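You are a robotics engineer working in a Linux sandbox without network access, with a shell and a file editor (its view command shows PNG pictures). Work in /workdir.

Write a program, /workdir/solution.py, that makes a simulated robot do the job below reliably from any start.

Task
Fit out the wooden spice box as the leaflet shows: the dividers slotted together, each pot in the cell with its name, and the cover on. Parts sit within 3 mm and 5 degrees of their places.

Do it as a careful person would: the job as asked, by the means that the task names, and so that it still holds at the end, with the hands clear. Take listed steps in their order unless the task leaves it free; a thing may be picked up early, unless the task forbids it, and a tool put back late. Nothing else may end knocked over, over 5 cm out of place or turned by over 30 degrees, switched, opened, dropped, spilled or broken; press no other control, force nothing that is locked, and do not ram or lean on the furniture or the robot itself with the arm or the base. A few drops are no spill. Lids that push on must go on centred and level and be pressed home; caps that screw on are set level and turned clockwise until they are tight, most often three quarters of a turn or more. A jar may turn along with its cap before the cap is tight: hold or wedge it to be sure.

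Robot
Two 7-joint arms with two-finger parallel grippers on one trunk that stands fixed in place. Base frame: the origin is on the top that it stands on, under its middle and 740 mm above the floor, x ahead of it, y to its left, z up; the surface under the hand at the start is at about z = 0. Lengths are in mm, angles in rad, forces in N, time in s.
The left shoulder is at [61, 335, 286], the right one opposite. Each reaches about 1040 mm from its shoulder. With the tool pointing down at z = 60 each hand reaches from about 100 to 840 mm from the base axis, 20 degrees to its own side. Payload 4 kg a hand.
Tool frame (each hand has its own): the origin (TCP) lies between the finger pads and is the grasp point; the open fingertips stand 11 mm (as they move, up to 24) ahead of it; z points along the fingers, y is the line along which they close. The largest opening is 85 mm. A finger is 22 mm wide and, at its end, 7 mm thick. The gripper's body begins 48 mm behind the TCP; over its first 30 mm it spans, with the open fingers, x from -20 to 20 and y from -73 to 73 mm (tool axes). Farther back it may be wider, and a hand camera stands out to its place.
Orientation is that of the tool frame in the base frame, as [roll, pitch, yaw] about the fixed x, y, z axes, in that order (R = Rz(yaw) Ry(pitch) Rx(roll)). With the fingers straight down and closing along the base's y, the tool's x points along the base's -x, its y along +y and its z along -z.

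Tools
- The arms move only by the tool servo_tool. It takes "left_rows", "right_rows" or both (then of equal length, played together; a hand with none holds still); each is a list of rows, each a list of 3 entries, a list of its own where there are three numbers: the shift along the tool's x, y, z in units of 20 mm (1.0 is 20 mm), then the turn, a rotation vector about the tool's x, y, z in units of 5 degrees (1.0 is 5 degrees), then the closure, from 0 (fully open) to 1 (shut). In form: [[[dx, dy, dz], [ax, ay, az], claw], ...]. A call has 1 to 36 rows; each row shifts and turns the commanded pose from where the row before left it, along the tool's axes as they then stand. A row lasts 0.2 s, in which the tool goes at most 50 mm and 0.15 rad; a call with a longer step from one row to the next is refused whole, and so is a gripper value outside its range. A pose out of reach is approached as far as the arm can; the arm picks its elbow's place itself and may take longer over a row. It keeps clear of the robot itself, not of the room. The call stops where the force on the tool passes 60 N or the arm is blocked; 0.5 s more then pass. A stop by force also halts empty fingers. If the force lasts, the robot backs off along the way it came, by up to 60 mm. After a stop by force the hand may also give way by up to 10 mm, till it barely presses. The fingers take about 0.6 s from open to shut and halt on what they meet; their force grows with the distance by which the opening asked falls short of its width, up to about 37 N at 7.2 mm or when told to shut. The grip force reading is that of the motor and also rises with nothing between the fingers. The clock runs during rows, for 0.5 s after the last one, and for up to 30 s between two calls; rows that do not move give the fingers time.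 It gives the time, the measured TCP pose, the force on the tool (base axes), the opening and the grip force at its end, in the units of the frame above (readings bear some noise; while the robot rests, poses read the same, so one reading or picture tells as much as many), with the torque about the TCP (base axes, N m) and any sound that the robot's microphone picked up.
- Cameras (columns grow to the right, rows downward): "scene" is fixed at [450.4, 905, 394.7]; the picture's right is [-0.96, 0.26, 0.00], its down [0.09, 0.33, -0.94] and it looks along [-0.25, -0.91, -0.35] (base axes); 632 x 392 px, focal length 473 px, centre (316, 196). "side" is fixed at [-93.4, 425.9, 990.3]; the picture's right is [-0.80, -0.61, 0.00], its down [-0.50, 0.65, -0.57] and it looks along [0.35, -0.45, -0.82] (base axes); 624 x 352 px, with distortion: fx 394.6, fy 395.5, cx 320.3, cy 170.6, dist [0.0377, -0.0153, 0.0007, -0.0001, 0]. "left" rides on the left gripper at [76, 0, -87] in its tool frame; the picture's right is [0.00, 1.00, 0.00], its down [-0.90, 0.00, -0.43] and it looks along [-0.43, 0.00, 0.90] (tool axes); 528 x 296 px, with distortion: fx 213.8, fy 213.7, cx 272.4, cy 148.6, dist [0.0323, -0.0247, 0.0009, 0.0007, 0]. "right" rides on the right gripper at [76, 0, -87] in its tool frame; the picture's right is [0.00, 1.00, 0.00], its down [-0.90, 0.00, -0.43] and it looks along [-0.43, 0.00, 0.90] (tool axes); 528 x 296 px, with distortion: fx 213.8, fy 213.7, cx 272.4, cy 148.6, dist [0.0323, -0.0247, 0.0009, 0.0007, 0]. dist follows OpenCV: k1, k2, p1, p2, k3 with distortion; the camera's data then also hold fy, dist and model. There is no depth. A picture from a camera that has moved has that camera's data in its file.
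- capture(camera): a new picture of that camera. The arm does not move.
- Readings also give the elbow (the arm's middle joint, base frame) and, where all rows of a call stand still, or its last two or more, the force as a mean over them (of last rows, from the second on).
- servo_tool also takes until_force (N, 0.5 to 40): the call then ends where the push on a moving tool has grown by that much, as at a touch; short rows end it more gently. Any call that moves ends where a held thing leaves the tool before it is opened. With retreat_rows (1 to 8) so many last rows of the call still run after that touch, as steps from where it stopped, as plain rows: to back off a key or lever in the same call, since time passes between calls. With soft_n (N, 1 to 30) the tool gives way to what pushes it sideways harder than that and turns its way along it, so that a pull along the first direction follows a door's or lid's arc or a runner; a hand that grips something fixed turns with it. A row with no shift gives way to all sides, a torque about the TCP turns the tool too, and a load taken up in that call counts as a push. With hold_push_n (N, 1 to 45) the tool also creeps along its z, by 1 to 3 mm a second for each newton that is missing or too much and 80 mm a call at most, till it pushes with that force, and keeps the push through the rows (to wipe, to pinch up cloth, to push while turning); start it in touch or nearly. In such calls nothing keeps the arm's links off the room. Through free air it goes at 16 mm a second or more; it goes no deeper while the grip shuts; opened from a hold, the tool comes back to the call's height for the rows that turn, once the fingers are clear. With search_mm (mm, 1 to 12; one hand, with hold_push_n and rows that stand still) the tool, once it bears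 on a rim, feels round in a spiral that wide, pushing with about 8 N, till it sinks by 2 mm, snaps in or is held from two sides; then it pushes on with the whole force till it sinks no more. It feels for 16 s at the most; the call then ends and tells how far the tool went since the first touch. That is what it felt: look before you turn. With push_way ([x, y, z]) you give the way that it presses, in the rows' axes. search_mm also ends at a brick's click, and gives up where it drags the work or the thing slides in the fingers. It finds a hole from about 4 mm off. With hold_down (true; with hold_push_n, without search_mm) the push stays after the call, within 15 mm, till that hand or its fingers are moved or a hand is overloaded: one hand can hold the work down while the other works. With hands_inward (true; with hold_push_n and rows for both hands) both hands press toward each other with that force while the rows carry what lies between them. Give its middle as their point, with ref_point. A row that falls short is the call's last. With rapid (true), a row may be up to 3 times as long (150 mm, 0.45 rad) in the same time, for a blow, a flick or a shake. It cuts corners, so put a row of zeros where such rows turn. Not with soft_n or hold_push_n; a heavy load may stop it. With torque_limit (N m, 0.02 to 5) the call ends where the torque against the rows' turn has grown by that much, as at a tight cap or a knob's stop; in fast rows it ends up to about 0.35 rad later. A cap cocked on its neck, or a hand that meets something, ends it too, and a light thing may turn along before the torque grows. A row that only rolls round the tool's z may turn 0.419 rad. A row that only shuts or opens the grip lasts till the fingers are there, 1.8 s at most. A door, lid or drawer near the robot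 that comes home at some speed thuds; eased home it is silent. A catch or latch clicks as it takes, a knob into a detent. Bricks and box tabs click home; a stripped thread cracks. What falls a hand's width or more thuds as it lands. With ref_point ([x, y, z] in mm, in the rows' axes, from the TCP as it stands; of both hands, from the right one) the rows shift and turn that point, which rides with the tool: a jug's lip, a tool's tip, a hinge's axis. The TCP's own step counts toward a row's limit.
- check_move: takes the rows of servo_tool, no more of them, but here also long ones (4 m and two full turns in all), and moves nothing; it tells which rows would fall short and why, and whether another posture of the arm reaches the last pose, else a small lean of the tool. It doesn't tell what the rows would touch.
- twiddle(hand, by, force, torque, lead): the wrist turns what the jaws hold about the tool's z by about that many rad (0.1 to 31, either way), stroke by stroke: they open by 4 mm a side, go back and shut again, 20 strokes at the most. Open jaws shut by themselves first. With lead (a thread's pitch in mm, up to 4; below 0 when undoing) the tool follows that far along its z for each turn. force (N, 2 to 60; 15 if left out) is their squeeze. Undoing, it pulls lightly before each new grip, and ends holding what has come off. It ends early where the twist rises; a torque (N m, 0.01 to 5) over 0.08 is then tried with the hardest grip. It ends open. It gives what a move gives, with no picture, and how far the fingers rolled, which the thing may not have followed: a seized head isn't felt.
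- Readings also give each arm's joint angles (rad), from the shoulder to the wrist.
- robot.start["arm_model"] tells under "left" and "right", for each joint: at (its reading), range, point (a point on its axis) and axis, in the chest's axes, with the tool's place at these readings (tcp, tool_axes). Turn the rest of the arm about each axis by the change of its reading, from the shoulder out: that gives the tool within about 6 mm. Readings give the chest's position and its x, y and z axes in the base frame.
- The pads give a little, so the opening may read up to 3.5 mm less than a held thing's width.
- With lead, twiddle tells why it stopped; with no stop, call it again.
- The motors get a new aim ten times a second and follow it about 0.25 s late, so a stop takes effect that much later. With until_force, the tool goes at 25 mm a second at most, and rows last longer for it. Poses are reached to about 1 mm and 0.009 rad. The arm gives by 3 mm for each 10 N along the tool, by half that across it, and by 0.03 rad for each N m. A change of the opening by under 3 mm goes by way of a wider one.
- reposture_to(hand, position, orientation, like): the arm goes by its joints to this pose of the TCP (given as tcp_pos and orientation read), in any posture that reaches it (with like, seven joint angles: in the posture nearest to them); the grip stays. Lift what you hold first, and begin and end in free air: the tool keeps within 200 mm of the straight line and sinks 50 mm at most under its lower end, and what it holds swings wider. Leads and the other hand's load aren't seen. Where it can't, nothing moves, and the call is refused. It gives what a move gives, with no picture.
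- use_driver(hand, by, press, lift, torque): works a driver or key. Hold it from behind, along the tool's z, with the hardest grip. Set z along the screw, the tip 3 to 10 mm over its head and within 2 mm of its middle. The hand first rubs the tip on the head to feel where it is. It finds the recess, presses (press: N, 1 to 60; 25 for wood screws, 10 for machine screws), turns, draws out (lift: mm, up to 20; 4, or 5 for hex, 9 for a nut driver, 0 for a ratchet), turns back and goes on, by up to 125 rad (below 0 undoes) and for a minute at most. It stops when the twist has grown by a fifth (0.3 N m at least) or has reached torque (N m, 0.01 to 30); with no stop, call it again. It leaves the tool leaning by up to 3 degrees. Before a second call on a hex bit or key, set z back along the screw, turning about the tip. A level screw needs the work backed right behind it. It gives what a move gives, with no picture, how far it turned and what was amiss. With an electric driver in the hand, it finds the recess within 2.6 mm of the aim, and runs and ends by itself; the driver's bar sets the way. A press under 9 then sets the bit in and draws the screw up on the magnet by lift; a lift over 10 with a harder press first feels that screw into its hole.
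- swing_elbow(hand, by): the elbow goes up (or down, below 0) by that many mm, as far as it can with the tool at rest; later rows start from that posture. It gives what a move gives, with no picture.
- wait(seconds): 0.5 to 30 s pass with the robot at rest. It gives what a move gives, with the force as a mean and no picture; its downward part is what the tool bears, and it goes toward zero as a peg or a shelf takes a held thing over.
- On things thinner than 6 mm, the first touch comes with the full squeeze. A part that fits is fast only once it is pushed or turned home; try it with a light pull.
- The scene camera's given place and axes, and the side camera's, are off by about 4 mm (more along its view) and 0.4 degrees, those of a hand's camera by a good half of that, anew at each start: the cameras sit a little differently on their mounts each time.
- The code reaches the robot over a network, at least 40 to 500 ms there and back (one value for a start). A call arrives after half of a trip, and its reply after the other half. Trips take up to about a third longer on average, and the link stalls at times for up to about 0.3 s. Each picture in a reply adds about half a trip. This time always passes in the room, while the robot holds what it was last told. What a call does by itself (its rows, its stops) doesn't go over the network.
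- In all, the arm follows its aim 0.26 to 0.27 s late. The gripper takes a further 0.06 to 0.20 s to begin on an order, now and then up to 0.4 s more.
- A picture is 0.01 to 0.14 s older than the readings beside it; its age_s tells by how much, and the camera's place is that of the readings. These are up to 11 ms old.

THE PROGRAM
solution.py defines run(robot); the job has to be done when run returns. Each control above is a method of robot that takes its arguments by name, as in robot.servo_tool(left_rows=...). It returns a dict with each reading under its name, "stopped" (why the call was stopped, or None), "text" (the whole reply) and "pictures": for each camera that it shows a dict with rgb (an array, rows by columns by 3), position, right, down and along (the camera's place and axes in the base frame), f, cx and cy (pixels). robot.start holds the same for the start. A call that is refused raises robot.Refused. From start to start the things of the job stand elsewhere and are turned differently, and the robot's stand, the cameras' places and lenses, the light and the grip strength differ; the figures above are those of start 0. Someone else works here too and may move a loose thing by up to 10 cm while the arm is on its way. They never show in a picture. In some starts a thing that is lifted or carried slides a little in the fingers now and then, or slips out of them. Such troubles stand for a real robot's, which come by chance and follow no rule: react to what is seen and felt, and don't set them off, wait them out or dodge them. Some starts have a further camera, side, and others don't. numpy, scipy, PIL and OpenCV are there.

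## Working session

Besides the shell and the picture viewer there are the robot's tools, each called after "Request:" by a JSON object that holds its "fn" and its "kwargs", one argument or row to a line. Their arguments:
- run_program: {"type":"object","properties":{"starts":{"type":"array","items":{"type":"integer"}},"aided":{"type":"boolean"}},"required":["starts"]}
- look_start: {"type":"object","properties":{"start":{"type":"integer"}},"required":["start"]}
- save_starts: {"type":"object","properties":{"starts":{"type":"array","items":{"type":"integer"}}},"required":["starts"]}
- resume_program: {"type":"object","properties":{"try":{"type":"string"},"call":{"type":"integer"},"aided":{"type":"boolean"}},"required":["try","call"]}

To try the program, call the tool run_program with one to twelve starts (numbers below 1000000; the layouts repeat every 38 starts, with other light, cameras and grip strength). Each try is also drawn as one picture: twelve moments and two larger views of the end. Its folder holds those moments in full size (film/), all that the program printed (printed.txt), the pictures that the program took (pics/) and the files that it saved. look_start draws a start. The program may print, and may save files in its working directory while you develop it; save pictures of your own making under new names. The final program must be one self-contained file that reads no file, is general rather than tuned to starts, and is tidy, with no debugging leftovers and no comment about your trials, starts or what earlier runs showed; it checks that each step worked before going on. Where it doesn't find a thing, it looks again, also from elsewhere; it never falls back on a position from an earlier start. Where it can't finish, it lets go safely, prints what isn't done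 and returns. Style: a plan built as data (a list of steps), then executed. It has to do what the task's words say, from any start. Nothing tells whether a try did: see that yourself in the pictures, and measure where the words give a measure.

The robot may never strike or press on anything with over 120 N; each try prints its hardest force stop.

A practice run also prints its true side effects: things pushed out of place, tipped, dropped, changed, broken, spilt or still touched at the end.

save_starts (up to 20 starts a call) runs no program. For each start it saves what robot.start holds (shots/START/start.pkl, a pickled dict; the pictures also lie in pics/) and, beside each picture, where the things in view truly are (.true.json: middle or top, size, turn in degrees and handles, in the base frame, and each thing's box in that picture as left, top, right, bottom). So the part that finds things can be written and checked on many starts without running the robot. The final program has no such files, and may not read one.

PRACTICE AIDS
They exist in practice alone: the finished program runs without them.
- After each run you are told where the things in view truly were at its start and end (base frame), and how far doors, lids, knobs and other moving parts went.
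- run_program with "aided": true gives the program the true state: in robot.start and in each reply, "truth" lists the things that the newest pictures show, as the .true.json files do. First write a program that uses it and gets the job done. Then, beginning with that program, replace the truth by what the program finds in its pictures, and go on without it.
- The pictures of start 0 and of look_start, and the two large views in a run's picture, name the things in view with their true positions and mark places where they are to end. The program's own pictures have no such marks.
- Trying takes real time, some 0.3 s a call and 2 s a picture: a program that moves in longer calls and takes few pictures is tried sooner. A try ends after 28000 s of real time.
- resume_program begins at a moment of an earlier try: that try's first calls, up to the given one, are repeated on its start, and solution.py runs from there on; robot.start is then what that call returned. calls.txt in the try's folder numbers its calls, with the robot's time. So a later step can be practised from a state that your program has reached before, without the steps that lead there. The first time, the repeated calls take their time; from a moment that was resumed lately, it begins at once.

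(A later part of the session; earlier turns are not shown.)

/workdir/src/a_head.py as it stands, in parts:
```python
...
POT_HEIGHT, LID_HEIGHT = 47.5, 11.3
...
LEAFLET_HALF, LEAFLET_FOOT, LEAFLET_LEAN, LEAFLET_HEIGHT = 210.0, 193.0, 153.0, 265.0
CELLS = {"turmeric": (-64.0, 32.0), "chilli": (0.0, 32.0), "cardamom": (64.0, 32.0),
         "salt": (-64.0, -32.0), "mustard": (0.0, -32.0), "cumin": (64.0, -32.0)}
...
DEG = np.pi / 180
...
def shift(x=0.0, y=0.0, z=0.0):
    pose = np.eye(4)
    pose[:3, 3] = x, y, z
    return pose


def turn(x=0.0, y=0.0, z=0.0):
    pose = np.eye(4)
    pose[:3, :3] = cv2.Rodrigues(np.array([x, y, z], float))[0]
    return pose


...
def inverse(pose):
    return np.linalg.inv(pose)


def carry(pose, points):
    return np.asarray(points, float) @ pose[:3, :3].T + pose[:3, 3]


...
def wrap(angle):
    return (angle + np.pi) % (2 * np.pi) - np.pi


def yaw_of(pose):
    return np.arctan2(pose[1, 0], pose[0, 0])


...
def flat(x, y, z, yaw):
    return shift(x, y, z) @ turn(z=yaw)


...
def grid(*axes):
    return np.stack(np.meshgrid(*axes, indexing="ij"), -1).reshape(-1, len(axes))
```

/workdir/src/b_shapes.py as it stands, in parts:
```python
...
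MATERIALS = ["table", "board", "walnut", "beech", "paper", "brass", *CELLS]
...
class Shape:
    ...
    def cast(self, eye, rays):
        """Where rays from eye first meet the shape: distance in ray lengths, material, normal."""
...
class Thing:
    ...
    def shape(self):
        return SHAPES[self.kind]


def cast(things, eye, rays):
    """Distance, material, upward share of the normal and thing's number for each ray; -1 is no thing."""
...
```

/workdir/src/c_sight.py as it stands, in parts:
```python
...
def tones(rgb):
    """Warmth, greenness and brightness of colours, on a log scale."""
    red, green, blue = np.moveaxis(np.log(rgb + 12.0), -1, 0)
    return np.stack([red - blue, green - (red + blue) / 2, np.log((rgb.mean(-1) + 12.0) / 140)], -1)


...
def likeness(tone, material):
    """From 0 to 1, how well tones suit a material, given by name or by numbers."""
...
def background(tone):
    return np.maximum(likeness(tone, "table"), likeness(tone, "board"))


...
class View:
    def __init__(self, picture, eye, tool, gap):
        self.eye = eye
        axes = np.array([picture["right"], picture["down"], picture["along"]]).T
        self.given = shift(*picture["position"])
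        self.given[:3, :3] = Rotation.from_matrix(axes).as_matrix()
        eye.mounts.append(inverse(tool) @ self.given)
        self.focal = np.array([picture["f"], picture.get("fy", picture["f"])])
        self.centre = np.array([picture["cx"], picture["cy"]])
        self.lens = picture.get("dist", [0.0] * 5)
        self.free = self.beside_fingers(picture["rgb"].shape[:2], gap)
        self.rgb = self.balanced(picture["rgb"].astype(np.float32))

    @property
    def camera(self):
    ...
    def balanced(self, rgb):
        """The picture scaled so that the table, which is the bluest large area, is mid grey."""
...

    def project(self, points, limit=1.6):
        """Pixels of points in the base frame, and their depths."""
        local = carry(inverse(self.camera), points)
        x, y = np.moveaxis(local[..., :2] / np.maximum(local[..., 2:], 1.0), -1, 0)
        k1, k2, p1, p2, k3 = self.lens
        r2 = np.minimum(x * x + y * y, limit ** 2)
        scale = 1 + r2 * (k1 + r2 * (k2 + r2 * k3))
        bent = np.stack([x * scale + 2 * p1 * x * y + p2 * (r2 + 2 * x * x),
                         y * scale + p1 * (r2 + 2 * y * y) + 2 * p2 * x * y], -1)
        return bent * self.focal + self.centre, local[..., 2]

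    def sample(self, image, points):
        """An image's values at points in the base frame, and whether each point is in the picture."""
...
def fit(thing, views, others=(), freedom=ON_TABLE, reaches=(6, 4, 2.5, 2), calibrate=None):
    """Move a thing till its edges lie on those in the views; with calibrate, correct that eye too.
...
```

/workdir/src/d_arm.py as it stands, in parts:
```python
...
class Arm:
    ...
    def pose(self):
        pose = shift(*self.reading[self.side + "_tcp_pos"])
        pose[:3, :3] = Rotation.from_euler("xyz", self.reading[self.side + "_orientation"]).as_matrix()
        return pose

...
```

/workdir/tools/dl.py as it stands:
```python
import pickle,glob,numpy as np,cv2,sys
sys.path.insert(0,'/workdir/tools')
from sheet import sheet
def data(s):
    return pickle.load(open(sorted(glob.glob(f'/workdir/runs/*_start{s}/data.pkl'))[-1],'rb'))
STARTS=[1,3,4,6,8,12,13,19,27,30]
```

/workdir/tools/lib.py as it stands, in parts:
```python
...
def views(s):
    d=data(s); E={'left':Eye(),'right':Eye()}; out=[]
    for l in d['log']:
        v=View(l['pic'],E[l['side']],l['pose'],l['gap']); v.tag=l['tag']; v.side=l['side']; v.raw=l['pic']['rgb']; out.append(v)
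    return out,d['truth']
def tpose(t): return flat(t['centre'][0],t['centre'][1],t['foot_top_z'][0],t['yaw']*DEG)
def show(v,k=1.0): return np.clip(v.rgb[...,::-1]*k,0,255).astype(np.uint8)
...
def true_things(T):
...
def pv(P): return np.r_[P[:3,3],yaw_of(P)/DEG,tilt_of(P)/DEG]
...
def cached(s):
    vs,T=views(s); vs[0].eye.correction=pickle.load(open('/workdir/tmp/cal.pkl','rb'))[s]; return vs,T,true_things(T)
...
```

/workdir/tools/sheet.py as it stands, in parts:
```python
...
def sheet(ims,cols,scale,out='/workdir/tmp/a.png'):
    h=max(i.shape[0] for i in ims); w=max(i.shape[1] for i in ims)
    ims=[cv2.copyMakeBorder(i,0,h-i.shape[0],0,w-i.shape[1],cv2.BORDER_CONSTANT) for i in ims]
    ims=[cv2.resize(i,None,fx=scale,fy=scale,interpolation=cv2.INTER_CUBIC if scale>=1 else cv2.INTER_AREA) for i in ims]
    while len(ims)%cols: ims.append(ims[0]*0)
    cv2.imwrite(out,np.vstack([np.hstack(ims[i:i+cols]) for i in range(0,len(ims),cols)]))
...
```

View /workdir/start0/pics/000_scene.png

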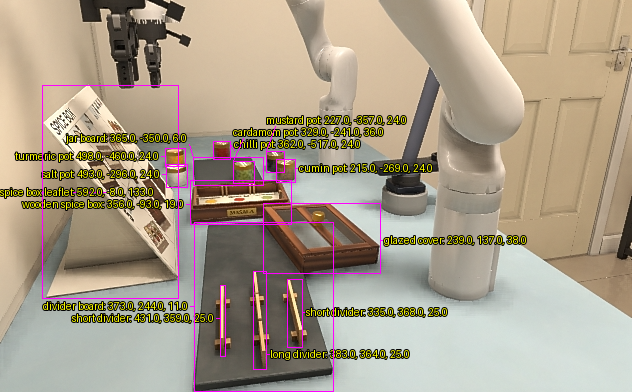

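```bash
cd /workdir && cat > tools/g1.py <<'E'
from lib import *
ims=[]
for s in (4,13):
    vs,T=views(s)
    ims+=[show(v) for v in vs[:4]]
cv2.imwrite('/workdir/tmp/a.png',np.vstack([np.hstack(ims[i:i+2]) for i in range(0,8,2)]))
for t in T: print(t)
E
cd tools && python3 g1.py | cut -c1-330
```

```text
{'name': 'wooden spice box', 'centre': [185.0, -80.0, 19.0], 'size': [208.0, 144.0, 38.0], 'yaw': -90.0, 'tilt': 0, 'foot_top_z': [0.0, 38.0]}
{'name': 'long divider', 'centre': [271.0, 395.0, 25.0], 'size': [187.0, 4.0, 26.0], 'yaw': -89.0, 'tilt': 0, 'foot_top_z': [12.0, 38.0]}
{'name': 'short divider', 'centre': [223.0, 394.0, 25.0], 'size': [123.0, 4.0, 26.0], 'yaw': -89.0, 'tilt': 0, 'foot_top_z': [12.0, 38.0]}
{'name': 'short divider', 'centre': [319.0, 396.0, 25.0], 'size': [123.0, 4.0, 26.0], 'yaw': -89.0, 'tilt': 0, 'foot_top_z': [12.0, 38.0]}
{'name': 'turmeric pot', 'centre': [208.0, -241.0, 36.0], 'size': [50.0, 50.0, 48.0], 'yaw': -126.0, 'tilt': 0, 'foot_top_z': [12.0, 60.0]}
{'name': 'chilli pot', 'centre': [404.0, -313.0, 24.0], 'size': [50.0, 50.0, 48.0], 'yaw': 0.0, 'tilt': 0, 'foot_top_z': [0.0, 48.0]}
{'name': 'cardamom pot', 'centre': [340.0, -141.0, 24.0], 'size': [50.0, 50.0, 48.0], 'yaw': -43.0, 'tilt': 0, 'foot_top_z': [0.0, 48.0]}
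{'name': 'salt pot', 'centre': [196.0, -526.0, 25.0], 'size': [50.0, 50.0, 48.0], 'yaw': 1.0, 'tilt': 90, 'foot_top_z': [-9.0, 58.0]}
{'name': 'mustard pot', 'centre': [378.0, -437.0, 24.0], 'size': [50.0, 50.0, 48.0], 'yaw': 46.0, 'tilt': 0, 'foot_top_z': [0.0, 48.0]}
{'name': 'cumin pot', 'centre': [120.0, -419.0, 24.0], 'size': [50.0, 50.0, 48.0], 'yaw': 96.0, 'tilt': 0, 'foot_top_z': [0.0, 48.0]}
{'name': 'glazed cover', 'centre': [100.0, 153.0, 36.0], 'size': [208.0, 144.0, 59.0], 'yaw': -173.0, 'tilt': 3, 'foot_top_z': [0.0, 72.0]}
{'name': 'spice box leaflet', 'centre': [492.0, -25.0, 133.0], 'size': [420.0, 193.0, 265.0], 'yaw': -88.0, 'tilt': 0, 'foot_top_z': [0.0, 265.0]}
{'name': 'jar board', 'centre': [265.0, -350.0, 6.0], 'size': [250.0, 170.0, 12.0], 'yaw': -90.0, 'tilt': 0, 'foot_top_z': [0.0, 12.0]}
{'name': 'divider board', 'centre': [274.0, 275.0, 11.0], 'size': [450.0, 160.0, 21.0], 'yaw': -89.0, 'tilt': 0, 'foot_top_z': [0.0, 21.0]}
```

View /workdir/tmp/a.png

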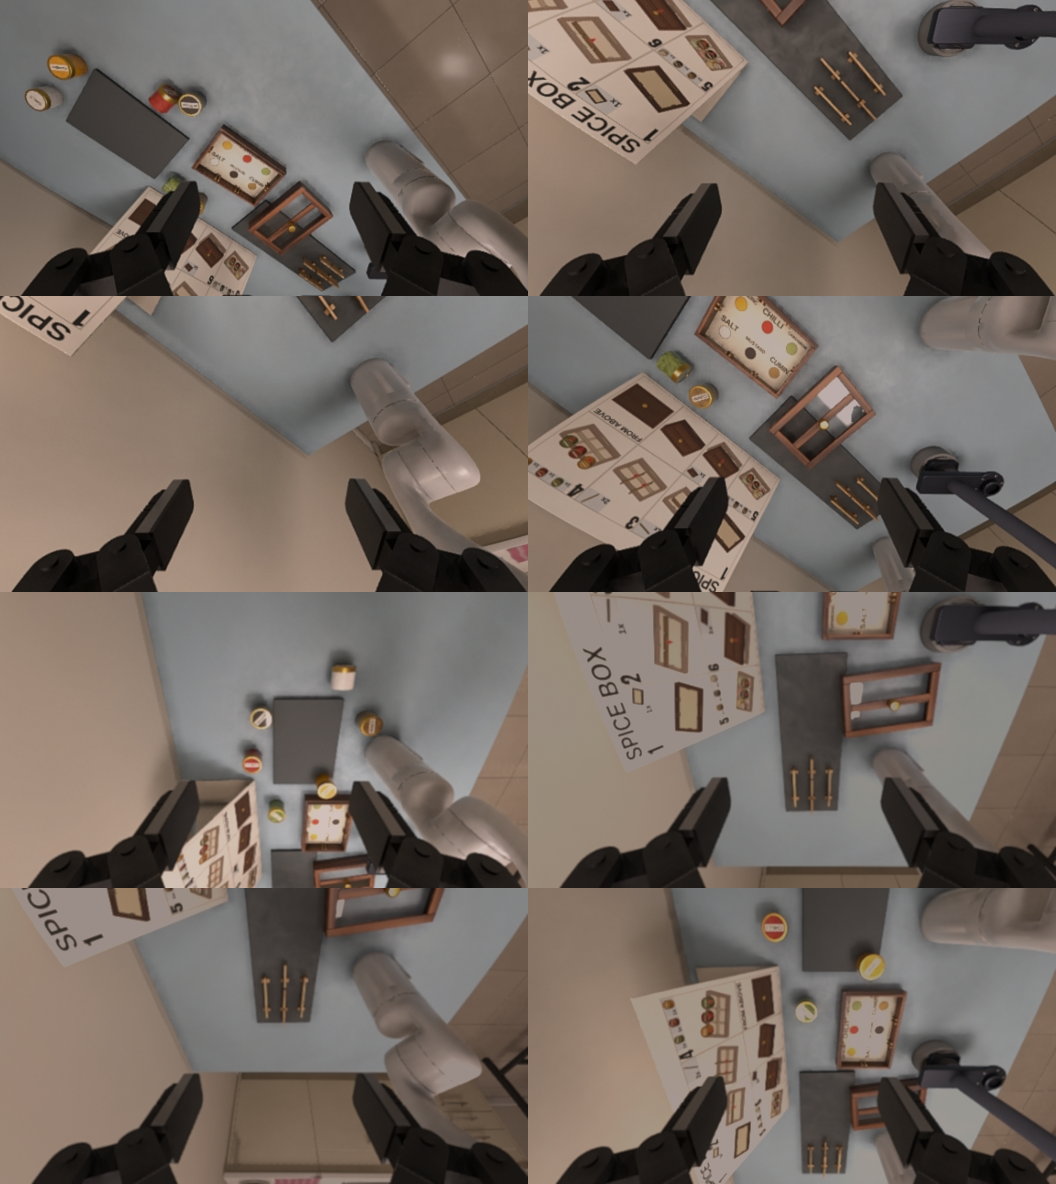

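```bash
cd /workdir && cat > tools/g2.py <<'E'
from lib import *
ims=[]
for s in (1,3,6,8,12,19,27,30):
    vs,T=views(s)
    ims+=[show(v) for v in (vs[0],vs[3],vs[1])]
sheet(ims,3,0.8)
E
cd tools && python3 g2.py
```

```text
(no output)
```

View /workdir/tmp/a.png

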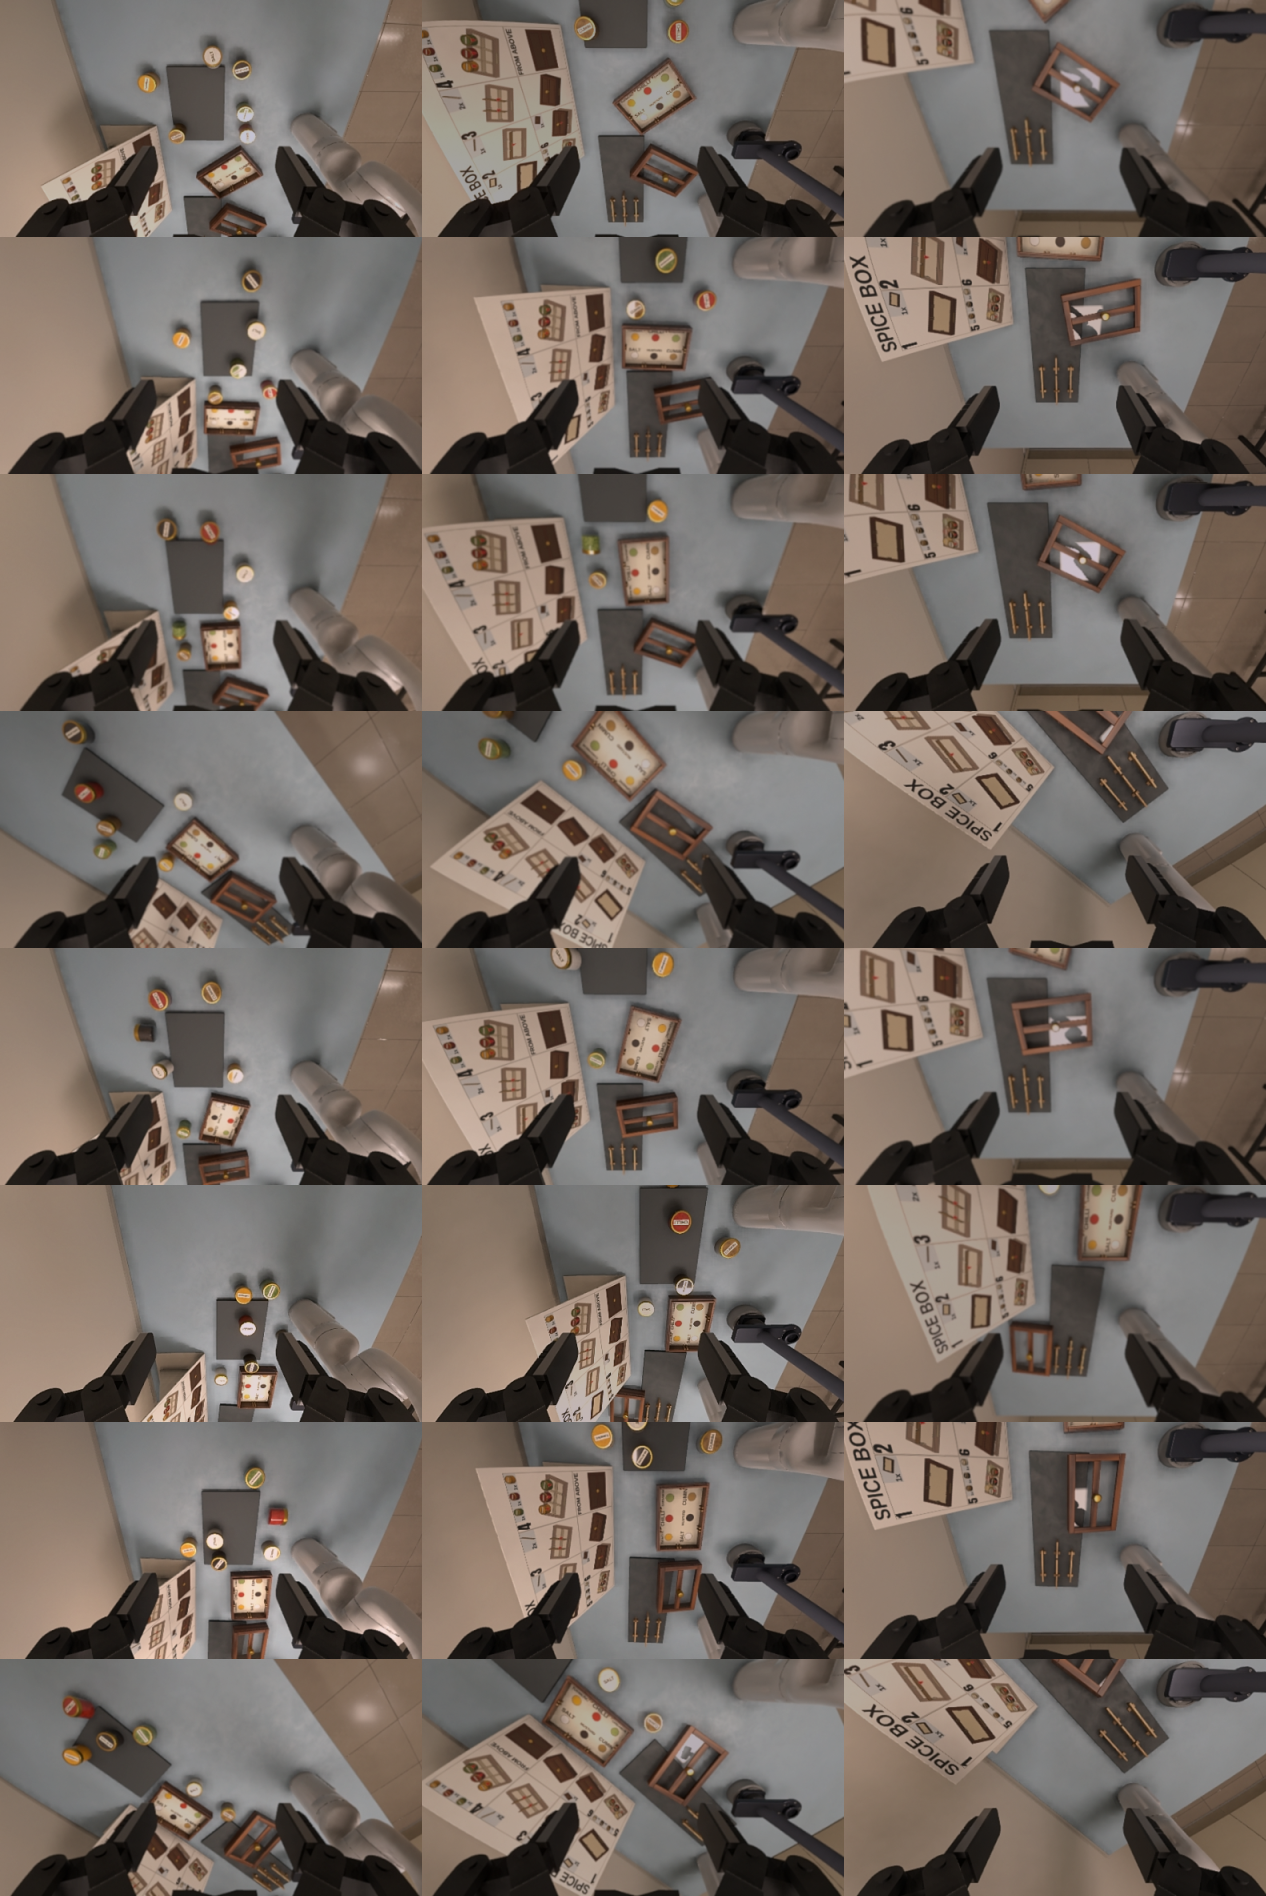

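```bash
cd /workdir && git init -q . 2>/dev/null; printf 'runs\nshots\ntmp\nstart*\n__pycache__\n' > .gitignore; mv src/d_arm.py src/e_arm.py
python3 - <<'E'
import re
s=open('src/c_sight.py').read()
s=s.replace('''        self.rgb = self.balanced(picture["rgb"].astype(np.float32))
''','''        self.rgb = self.balanced(picture["rgb"].astype(np.float32))
        self.images = {}
''')
s=s.replace('''    def project(self, points, limit=1.6):''','''    def looks_like(self, material):
        """An image of how well each pixel suits a material; "ground" and "stuff" are each other's opposites."""
        if material not in self.images:
            tone = tones(self.rgb)
            if material in ("ground", "stuff"):
                like = np.abs(background(tone) - (material == "stuff"))
            else:
                like = likeness(tone, material)
            self.images[material] = cv2.GaussianBlur(like.astype(np.float32), (0, 0), 0.7)
        return self.images[material]

    def project(self, points, limit=1.6):''')
open('src/c_sight.py','w').write(s)
E
cat > src/d_search.py <<'E'
# ---------------------------------------------------------------------------------------------
# Searching: a pattern is a list of (material, points) that is slid over the table
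# ---------------------------------------------------------------------------------------------
UNSEEN = 0.25                                   # what a place counts for where no picture shows it
SKY = np.array([0.0, 0.0, 1e4])


class Chart:
    """What some views show of a square grid of places round a centre, at any height."""

    def __init__(self, views, centre, half, cell):
        self.views, self.cell, self.maps = views, cell, {}
        self.xs, self.ys = (c + np.arange(-h, h + cell / 2, cell) for c, h in zip(centre, np.broadcast_to(half, 2)))
        self.places = grid(self.xs, self.ys).reshape(len(self.xs), len(self.ys), 2)

    def map(self, material, z):
        """How much each place at about this height looks like a material; nearer views count more."""
        z = round(z / self.cell / 1.5) * self.cell * 1.5
        if (material, z) not in self.maps:
            points = np.dstack([self.places, np.full(self.places.shape[:2], z)])
            total, weights = 1e-3 * UNSEEN, 1e-3
            for view in self.views:
                like, seen = view.sample(view.looks_like(material), points)
                weight = seen * 300 ** 2 / ((points - view.origin) ** 2).sum(-1)
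                total, weights = total + weight * like, weights + weight
            self.maps[material, z] = (total / weights).astype(np.float32)
        return self.maps[material, z]

    def mean(self, material, points):
        """For each place, the mean of a map over points given from that place."""
        steps = np.round(points[:, :2] / self.cell).astype(int)
        rim, (rows, columns) = np.abs(steps).max() + 1, self.places.shape[:2]
        total, padded = np.zeros((rows, columns), np.float32), {}
        for (i, j), z in zip(steps + rim, points[:, 2]):
            plain = self.map(material, z)
            if id(plain) not in padded:
                padded[id(plain)] = np.pad(plain, rim, constant_values=UNSEEN)
            total += padded[id(plain)][i:i + rows, j:j + columns]
        return total / len(points)

    def score(self, pattern):
        """From 0 to 1 for each place; a pattern scores well only where all of its parts show."""
        return np.exp(np.mean([np.log(self.mean(*part) + 0.03) for part in pattern], 0))

    def best(self, pattern, yaws):
        """The best score of a pattern at any of these yaws, and the level pose that has it."""
        found = []
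        for yaw in yaws:
            score = self.score([(material, carry(turn(z=yaw), points)) for material, points in pattern])
            found.append((score.max(), flat(*self.places.reshape(-1, 2)[score.argmax()], 0, yaw)))
        return max(found, key=lambda entry: entry[0])


def pattern_of(things, eye=SKY, count=24, margin=(5, 9)):
    """Some points of each material that the things show to an eye, and of the ground round them."""
    corners = np.vstack([carry(t.pose, grid(*np.c_[t.shape.low, t.shape.high])) for t in things])
    low, high = corners.min(0) - 25, corners.max(0) + 25
    xs, ys = np.arange(low[0], high[0], 1.5), np.arange(low[1], high[1], 1.5)
    level = grid(xs, ys, [(low[2] + high[2]) / 2])
    depth, material, _, owner = cast(things, eye, level - eye)
    points = np.where(owner[:, None] < 0, level, eye + np.minimum(depth, 9)[:, None] * (level - eye))
    outside = 1.5 * cv2.distanceTransform((owner < 0).reshape(len(xs), -1).astype(np.uint8), cv2.DIST_L2, 3).ravel()
    parts = [("ground", (outside > margin[0]) & (outside < margin[1]))]
    for number in np.unique(material[owner >= 0]):
        area = ((material == number) & (owner >= 0)).reshape(len(xs), -1).astype(np.uint8)
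        inside = cv2.distanceTransform(area, cv2.DIST_L2, 3).ravel()
        parts.append((MATERIALS[number], inside >= min(0.5 * inside.max(), 4)))
    pick = np.random.default_rng(0).permutation
    return [(name, points[pick(np.flatnonzero(where))[:count]]) for name, where in parts if where.sum() > 30]
E
cat > tools/g3.py <<'E'
from lib import *
import time
for s in STARTS:
    vs,T=views(s); th=true_things(T); vs=vs[:4]; t0=time.time()
    C=Chart(vs,(450,-40),(520,700),4)
    out=[]
    for kind,things,yaws in (('box',[Thing('box',np.eye(4))],np.arange(0,360,6)),('cover',[Thing('cover',shift(z=7))],np.arange(0,180,5)),
          ('long',[Thing('long',shift(z=37.6))]+[Thing('short',shift(0,y,37.6)) for y in(-48,48)],np.arange(0,180,3))):
        pat=pattern_of(things)
        if kind=='box': pat=[p for p in pat if p[0]!='beech']
        q,P=C.best(pat,yaws*DEG); t=[x for x in th if x.kind==kind][0]
        e=pv(inverse(flat(*t.pose[:2,3],0,yaw_of(t.pose)))@P)
        out.append('%s %.2f %4.0f %4.0f %4.0f'%(kind,q,e[0],e[1],e[3]))
    print(s,' | '.join(out),'%.1fs'%(time.time()-t0))
print([(n,len(p)) for n,p in pattern_of([Thing('box',np.eye(4))])])
E
cd tools && python3 g3.py
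```

```text
1 box 0.71   -4    0   -2 | cover 0.58    1   -0  177 | long 0.66  -74   -1  180 4.3s
3 box 0.71   -2    2    2 | cover 0.65    2   -1   -1 | long 0.65  -30    3  180 4.1s
4 box 0.81    1    6   -3 | cover 0.63   -2    4  133 | long 0.62  -65   -4 -177 4.0s
6 box 0.73    1    3    2 | cover 0.54    8   -2  177 | long 0.65  -62    3  177 4.3s
8 box 0.75   -0   -1   -3 | cover 0.76    3   -3   -2 | long 0.70  -32   -3  179 4.1s
12 box 0.75   -0   -2   -3 | cover 0.55   -7    1  178 | long 0.67  -66    3  177 4.2s
13 box 0.64   -4   -3   -0 | cover 0.56   -6    2  178 | long 0.63  -69   -4 -178 4.3s
19 box 0.65    0    1   -0 | cover 0.66    2    3  174 | long 0.61  -64   -2 -177 4.2s
27 box 0.79   -4   -1   -3 | cover 0.73   -1    0  180 | long 0.62  -32   -2  179 4.0s
30 box 0.80   -4    0   -2 | cover 0.63    5   -0    3 | long 0.67  -38    0  180 4.2s
[('ground', 24), ('walnut', 24), ('beech', 24), ('paper', 24), ('turmeric', 24), ('chilli', 24), ('cardamom', 24), ('mustard', 24), ('cumin', 24)]
```

```bash
cd /workdir && cat > tools/g4.py <<'E'
from lib import *
ims=[]
for s in (4,1,12):
    vs,T=views(s); vs=vs[:4]
    C=Chart(vs,(450,-40),(520,700),4)
    for m,z in(('ground',12),('walnut',38),('beech',36),('brass',45),('paper',0)):
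        ims.append(cv2.cvtColor((C.map(m,z)[::-1,::-1]*255).astype(np.uint8),cv2.COLOR_GRAY2BGR))
ims=[ims[5*i+j] for j in range(5) for i in range(3)]
sheet(ims,3,1.2)
E
cd tools && python3 g4.py
```

```text
(no output)
```

View /workdir/tmp/a.png

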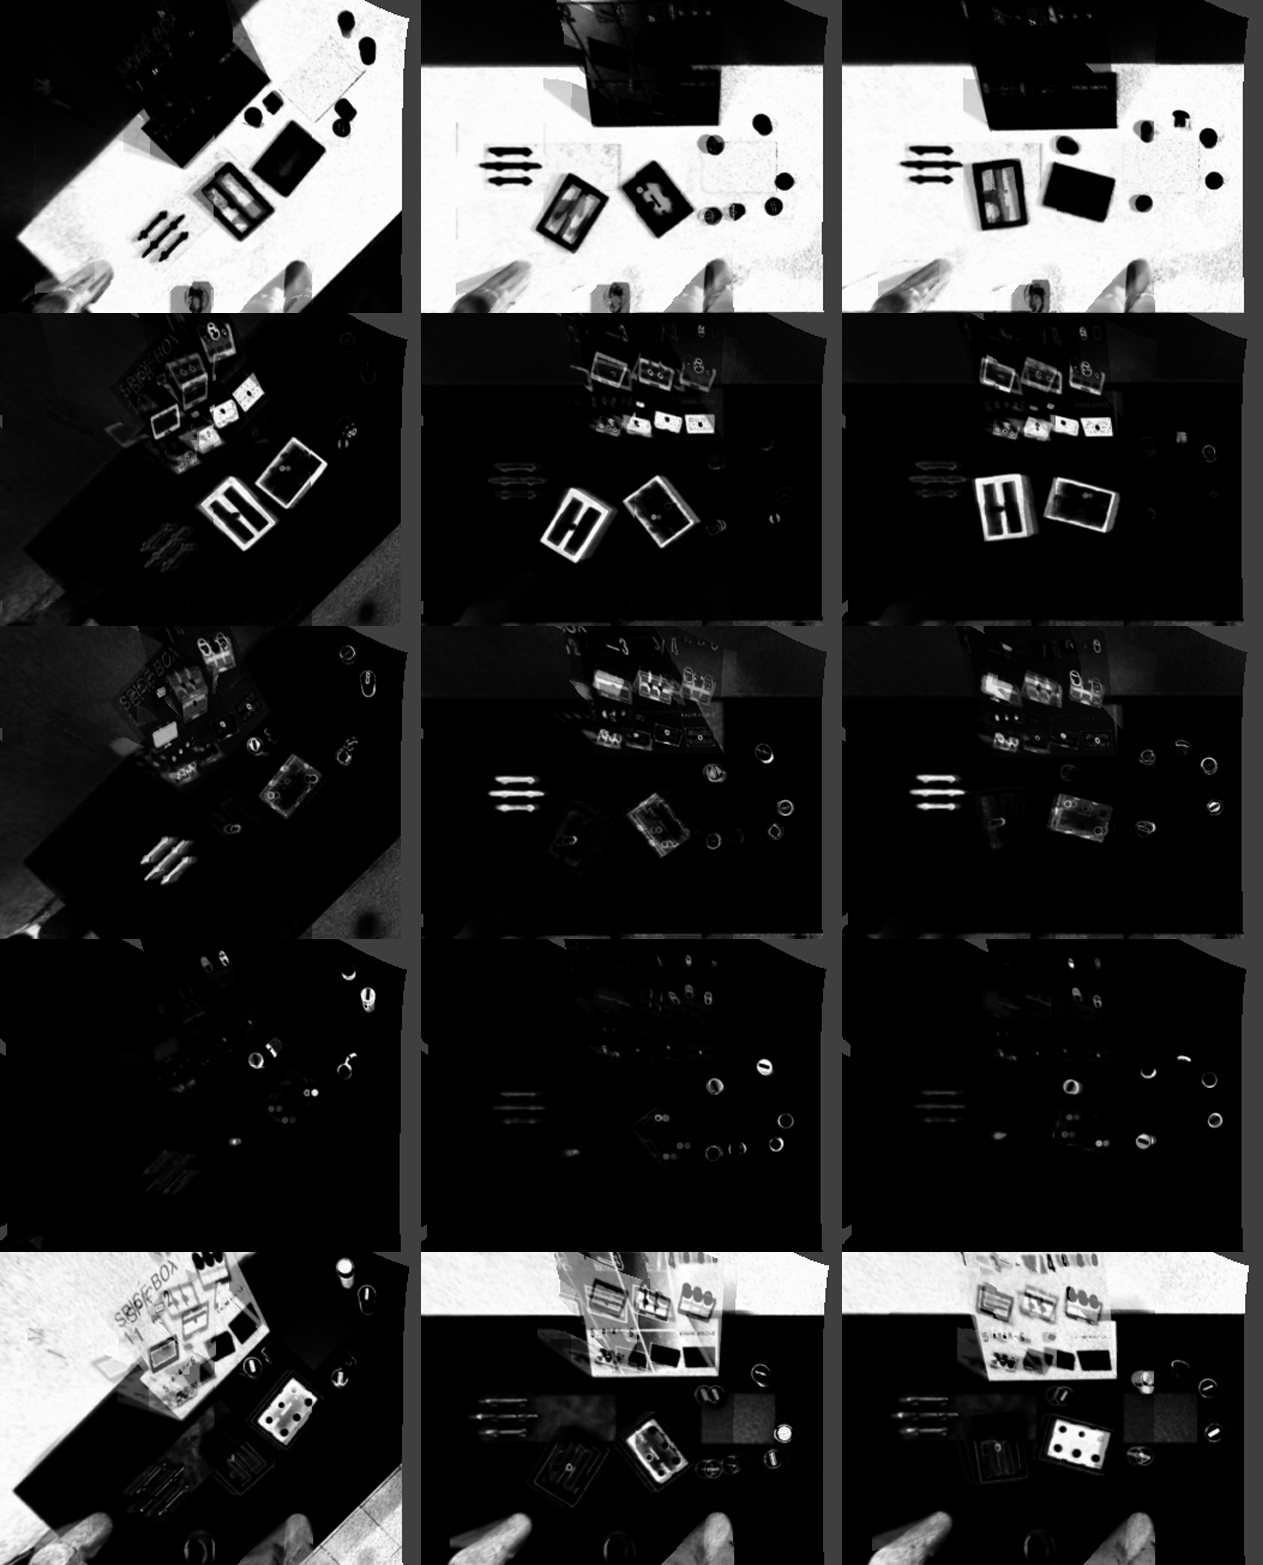

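```bash
cd /workdir && python3 - <<'E'
s=open('src/d_search.py').read()
s=s.replace('count=24, margin=(5, 9)','count=40, margin=(16, 22)')
s+='''

def ring(radius, z, count=16):
    angles = np.arange(count) * 2 * np.pi / count
    return np.c_[radius * np.cos(angles), radius * np.sin(angles), np.full(count, z)]


def leaflet_pattern():
    """The foot of the leaflet, in a frame in the middle of its front edge, with y pointing back."""
    along, slope = np.linspace(-200, 200, 15), LEAFLET_LEAN / LEAFLET_HEIGHT
    parts = [("paper", grid(along, [6], [6 / slope])), ("ground", grid(along, [-10], [0]))]
    for end in (-1, 1):
        parts.append(("stuff", np.array([(end * x, slope * z, z) for x in (195, 203) for z in (8, 25, 45)])))
        parts.append(("ground", grid(end * np.array([220, 228]), [0, 8, 16], [0])))
    return parts


ANY_POT = [("stuff", np.vstack([ring(8, 30, 4), ring(17, 30, 8)])), ("stuff", ring(12, 42, 8)),
           ("brass", np.vstack([ring(22, 45), ring(22, 33), ring(12, 45, 8)])),
           ("ground", ring(42, 30)), ("ground", ring(48, 30))]
'''
open('src/d_search.py','w').write(s)
E
cat > tools/g3.py <<'E'
from lib import *
import time
for s in STARTS:
    vs,T=views(s); th=true_things(T); vs=vs[:4]; t0=time.time()
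    C=Chart(vs,(450,-40),(520,700),4)
    out=[]
    for kind,things,yaws in (('box',[Thing('box',np.eye(4))],np.arange(0,360,6)),('cover',[Thing('cover',shift(z=7))],np.arange(0,180,5)),
          ('long',[Thing('long',shift(z=37.6))]+[Thing('short',shift(0,y,37.6)) for y in(-48,48)],np.arange(0,180,3))):
        pat=pattern_of(things)
        if kind=='box': pat=[p for p in pat if p[0]!='beech']
        q,P=C.best(pat,yaws*DEG); t=[x for x in th if x.kind==kind][0]
        e=pv(inverse(flat(*t.pose[:2,3],0,yaw_of(t.pose)))@P)
        out.append('%s %.2f %4.0f %4.0f %4.0f'%(kind,q,e[0],e[1],e[3]))
    q,P=C.best(leaflet_pattern(),np.arange(0,360,1.5)*DEG); t=[x for x in T if 'leaflet' in x['name']][0]
    e=pv(inverse(tpose(t)@shift(y=-96.5))@P); out.append('%s %.2f %4.0f %4.0f %4.1f'%('leaf',q,e[0],e[1],e[3]))
    print(s,' | '.join(out),'%.1fs'%(time.time()-t0))
    sc=C.score(ANY_POT); pk=np.argwhere((sc==maximum_filter(sc,11))&(sc>.3)); pk=sorted(pk,key=lambda p:-sc[tuple(p)])[:10]
    pots=np.array([t['centre'][:2] for t in T if ' pot' in t['name']]); o=[]
    for p in pk:
        xy=C.places[tuple(p)]; d=np.linalg.norm(pots-xy,axis=1).min(); o.append('%.2f:%.0f'%(sc[tuple(p)],d) if d<25 else '[%.2f %d,%d]'%(sc[tuple(p)],*xy))
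    print('    ',' '.join(o))
E
cd tools && python3 g3.py
```

```text
1 box 0.74   -4    0   -2 | cover 0.71    7   -2 -178 | long 0.91   10   -1  180 | leaf 0.97   -2    4  0.5 8.5s
     0.95:4 0.81:3 0.81:1 0.77:4 0.66:3 0.62:2 [0.53 394,-132] [0.49 270,-224] [0.47 462,308] [0.47 278,152]
3 box 0.77   -2    2    2 | cover 0.77    1   -5   -1 | long 0.88   10    3  180 | leaf 0.96   -2    5  0.5 8.6s
     0.90:5 0.85:5 0.84:4 0.74:7 0.67:4 0.66:4 [0.54 194,132] [0.54 166,124] [0.50 382,-140] [0.47 226,-148]
4 box 0.84    1    6   -3 | cover 0.78    1    1    3 | long 0.84    6   -1  180 | leaf 0.97   -2   -1 -1.0 9.0s
     0.89:9 0.84:7 0.77:11 0.72:9 0.70:10 0.65:7 [0.59 466,-404] [0.57 310,-116] [0.49 -58,364] [0.48 346,-296]
6 box 0.78    1    3    2 | cover 0.70    9   -5 -178 | long 0.93   14    3  180 | leaf 0.96    1    4  0.5 8.7s
     0.85:4 0.81:5 0.81:4 0.74:2 0.65:7 0.63:7 [0.48 390,-216] [0.47 -58,-428] [0.47 -58,-128] [0.47 -58,-92]
8 box 0.76    3    1    3 | cover 0.93    1    1    3 | long 0.83    1   -1  179 | leaf 0.99    3   -1  1.0 10.0s
     0.87:2 0.79:1 0.78:4 0.78:5 0.62:12 [0.57 234,-64] [0.56 258,-76] 0.50:7 [0.49 374,-196] [0.49 422,-388]
12 box 0.81    1   -6    3 | cover 0.69   -3    0  178 | long 0.92   10    3  180 | leaf 0.97   -3    7  0.5 9.2s
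     0.88:5 0.87:2 0.82:6 0.76:4 0.75:13 0.75:7 [0.54 266,-204] [0.51 314,132] [0.47 -70,-428] [0.47 -70,-580]
13 box 0.65   -4   -3   -0 | cover 0.71    6    0  178 | long 0.89    7   -1  179 | leaf 0.95   -8   -1 -0.5 8.6s
     0.83:4 0.80:8 0.75:2 0.74:3 0.74:2 0.68:4 [0.50 94,160] [0.49 238,-4] [0.48 238,-164] [0.44 142,-164]
19 box 0.70    0    1   -0 | cover 0.81   10   -0  179 | long 0.81    8    1 -177 | leaf 0.95   -3    4  0.5 9.0s
     0.92:5 0.86:6 0.80:5 0.67:6 0.66:7 0.60:4 [0.59 414,472] [0.49 338,432] [0.48 238,88] [0.47 242,-80]
27 box 0.81   -4   -1   -3 | cover 0.85    3    0  180 | long 0.85    8   -1 -178 | leaf 0.92   -5   -2 -0.0 8.8s
     0.92:3 0.91:2 0.79:2 0.77:5 0.70:2 0.61:9 [0.56 210,140] [0.50 286,-220] [0.48 286,-88] [0.45 194,-228]
30 box 0.82   -4    0   -2 | cover 0.79    5   -0    8 | long 0.85    1    0  180 | leaf 0.94    3    6 -0.0 8.6s
     0.91:2 0.83:19 0.80:11 0.73:5 0.69:11 0.59:6 [0.55 214,-80] [0.52 522,-316] [0.48 402,-220] [0.48 182,-656]
```

```bash
cd /workdir && cat > tools/g5.py <<'E'
from lib import *
ims=[]
for s in (1,3,8,12,19,27,30):
    vs,T,th=cached(s)
    for n in CELLS:
        t=[x for x in th if x.kind==n][0]; V=[v for v in vs if v.tag==n+' pot']
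        for v in V[:2]:
            if t.t['tilt']==0: fit(t,V,[x for x in th if x is not t])
            P=grid(np.arange(28,-28,-.5),np.arange(-28,28,.5),[POT_HEIGHT])[:,[1,0,2]]
            im=v.sample(v.rgb,carry(t.pose,P).reshape(112,112,3))[0]
            ims.append(np.clip(im[...,::-1]*1.1,0,255).astype(np.uint8))
sheet(ims,12,1)
E
cd tools && python3 g5.py
```

```text
(no output)
```

View /workdir/tmp/a.png

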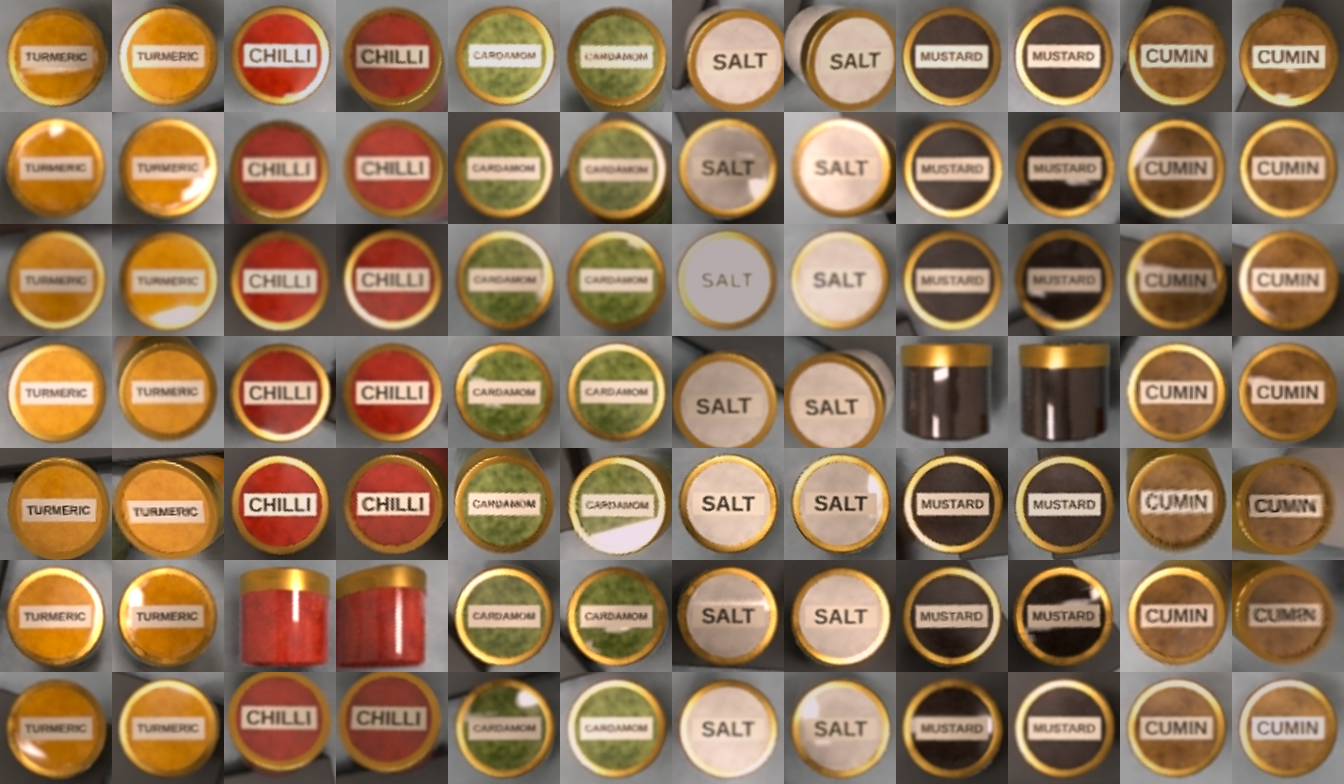

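```bash
cd /workdir && cat >> src/d_search.py <<'E'


def label_image(name):
    """The label on a lid at two pixels a mm: white paper, with the name in black."""
    ink = np.zeros((120, 700), np.uint8)
    cv2.putText(ink, name.upper(), (20, 90), cv2.FONT_HERSHEY_DUPLEX, 2.5, 255, 7)
    x, y, width, height = cv2.boundingRect(ink)
    scale = min(62 / width, 14 / height)
    size = 2 * np.round(np.array([width, height]) * scale / 2).astype(int)
    ink = cv2.resize(ink[y:y + height, x:x + width], size, interpolation=cv2.INTER_AREA)
    return 1 - np.pad(ink, [[(18 - size[1]) // 2] * 2, [(70 - size[0]) // 2] * 2]).astype(np.float32) / 255


def read_label(pot, views):
    """How far the lettering is turned from the pot's x axis, and how clearly it reads."""
    label = label_image(pot.kind)
    lid = np.pad(np.pad(label, 2, constant_values=1), [[5, 5], [0, 0]], constant_values=float(pot.kind == "salt"))
    points = grid(np.arange(9.75, -10, -0.5), np.arange(-20.25, 20.5, 0.5), [POT_HEIGHT])[:, [1, 0, 2]]
    angles = np.arange(0, 360, 1.5) * DEG
    turned = np.array([carry(pot.pose @ turn(z=angle), points) for angle in angles])
    scores = np.zeros(len(angles))
    for view in views:
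        patches = view.sample(view.rgb, turned)[0][..., 2].reshape(len(angles), 40, -1)
        for template in (label, lid):
            template = cv2.GaussianBlur(template, (0, 0), 1.2)
            top, left = (np.subtract(patches.shape[1:], template.shape) // 2 - 3)
            scores += [cv2.matchTemplate(patch[top:-top, left:-left], template, cv2.TM_CCOEFF_NORMED).max()
                       for patch in patches]
    best = scores.argmax()
    return angles[best], scores[best] / (2 * len(views)), (scores[best]-scores[(best+120)%240])/len(views)
E
cat > tools/g6.py <<'E'
from lib import *
import time,pickle,os
out=[]
for s in STARTS:
    vs,T,th=cached(s); o=[]
    for n in CELLS:
        t=[x for x in th if x.kind==n][0]; V=[v for v in vs if v.tag==n+' pot']
        if t.t['tilt'] or not V: continue
        fit(t,V,[x for x in th if x is not t]); t.pose=flat(*t.pose[:3,3],t.t['yaw']*DEG)
        for v in V:
            t0=time.time(); a,q,m=read_label(t,[v]); o.append('%s %.0f %.2f %.2f'%(n[:4],wrap(a)/DEG,q,m)); out.append((list(CELLS).index(n),wrap(a)/DEG,q,m))
out=np.array(out); print(time.time()-t0)
for i,n in enumerate(CELLS):
    a=out[out[:,0]==i]; print(n,a[:,1].round(),'\n   q',a[:,2],'\n   m',a[:,3])
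E
cd tools && python3 g6.py
```

```text
0.49905848503112793
turmeric [0. 0. 0. 2. 0. 0. 0. 0. 0. 0. 0. 0. 0. 0. 0. 2. 0. 0.] 
   q [0.74 0.87 0.88 0.81 0.91 0.89 0.88 0.84 0.89 0.88 0.91 0.89 0.84 0.88 0.86 0.77 0.86 0.91] 
   m [0.19 0.18 0.1  0.08 0.13 0.14 0.09 0.08 0.11 0.1  0.15 0.17 0.12 0.14 0.12 0.17 0.11 0.13]
chilli [0. 0. 0. 0. 0. 0. 0. 0. 0. 0. 0. 0.] 
   q [0.66 0.59 0.66 0.69 0.68 0.65 0.65 0.67 0.69 0.69 0.63 0.62] 
   m [0.19 0.2  0.19 0.21 0.17 0.16 0.15 0.19 0.18 0.2  0.17 0.16]
cardamom [0. 0. 0. 0. 0. 0. 0. 0. 0. 0. 0. 0. 0. 0. 0. 0.] 
   q [0.94 0.92 0.94 0.93 0.92 0.94 0.93 0.94 0.93 0.89 0.89 0.89 0.93 0.86 0.93 0.93] 
   m [0.2  0.17 0.12 0.17 0.14 0.13 0.18 0.17 0.16 0.14 0.21 0.18 0.15 0.21 0.15 0.17]
salt [ 2.  0.  2.  0. -2.  0.  0.  0.  0.  2.  0. -2.  0.] 
   q [0.55 0.63 0.56 0.66 0.66 0.61 0.65 0.5  0.53 0.56 0.56 0.6  0.58] 
   m [0.08 0.19 0.31 0.34 0.28 0.33 0.34 0.22 0.16 0.25 0.27 0.3  0.31]
mustard [0. 0. 0. 0. 0. 0. 0. 0. 0. 0. 0. 0. 0. 0. 0. 0.] 
   q [0.94 0.92 0.93 0.89 0.92 0.85 0.91 0.87 0.9  0.93 0.88 0.91 0.91 0.82 0.91 0.93] 
   m [0.2  0.23 0.2  0.17 0.18 0.19 0.17 0.15 0.2  0.19 0.21 0.24 0.22 0.22 0.15 0.18]
cumin [0. 0. 0. 2. 0. 0. 2. 0. 0. 0. 0. 0. 0. 0. 2. 0. 2. 2. 0. 0.] 
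   q [0.69 0.68 0.71 0.75 0.61 0.65 0.77 0.77 0.63 0.75 0.72 0.7  0.73 0.8  0.69 0.69 0.71 0.72 0.73 0.75] 
   m [0.26 0.23 0.23 0.32 0.27 0.25 0.27 0.25 0.28 0.31 0.26 0.26 0.3  0.28 0.31 0.19 0.28 0.22 0.26 0.28]
```

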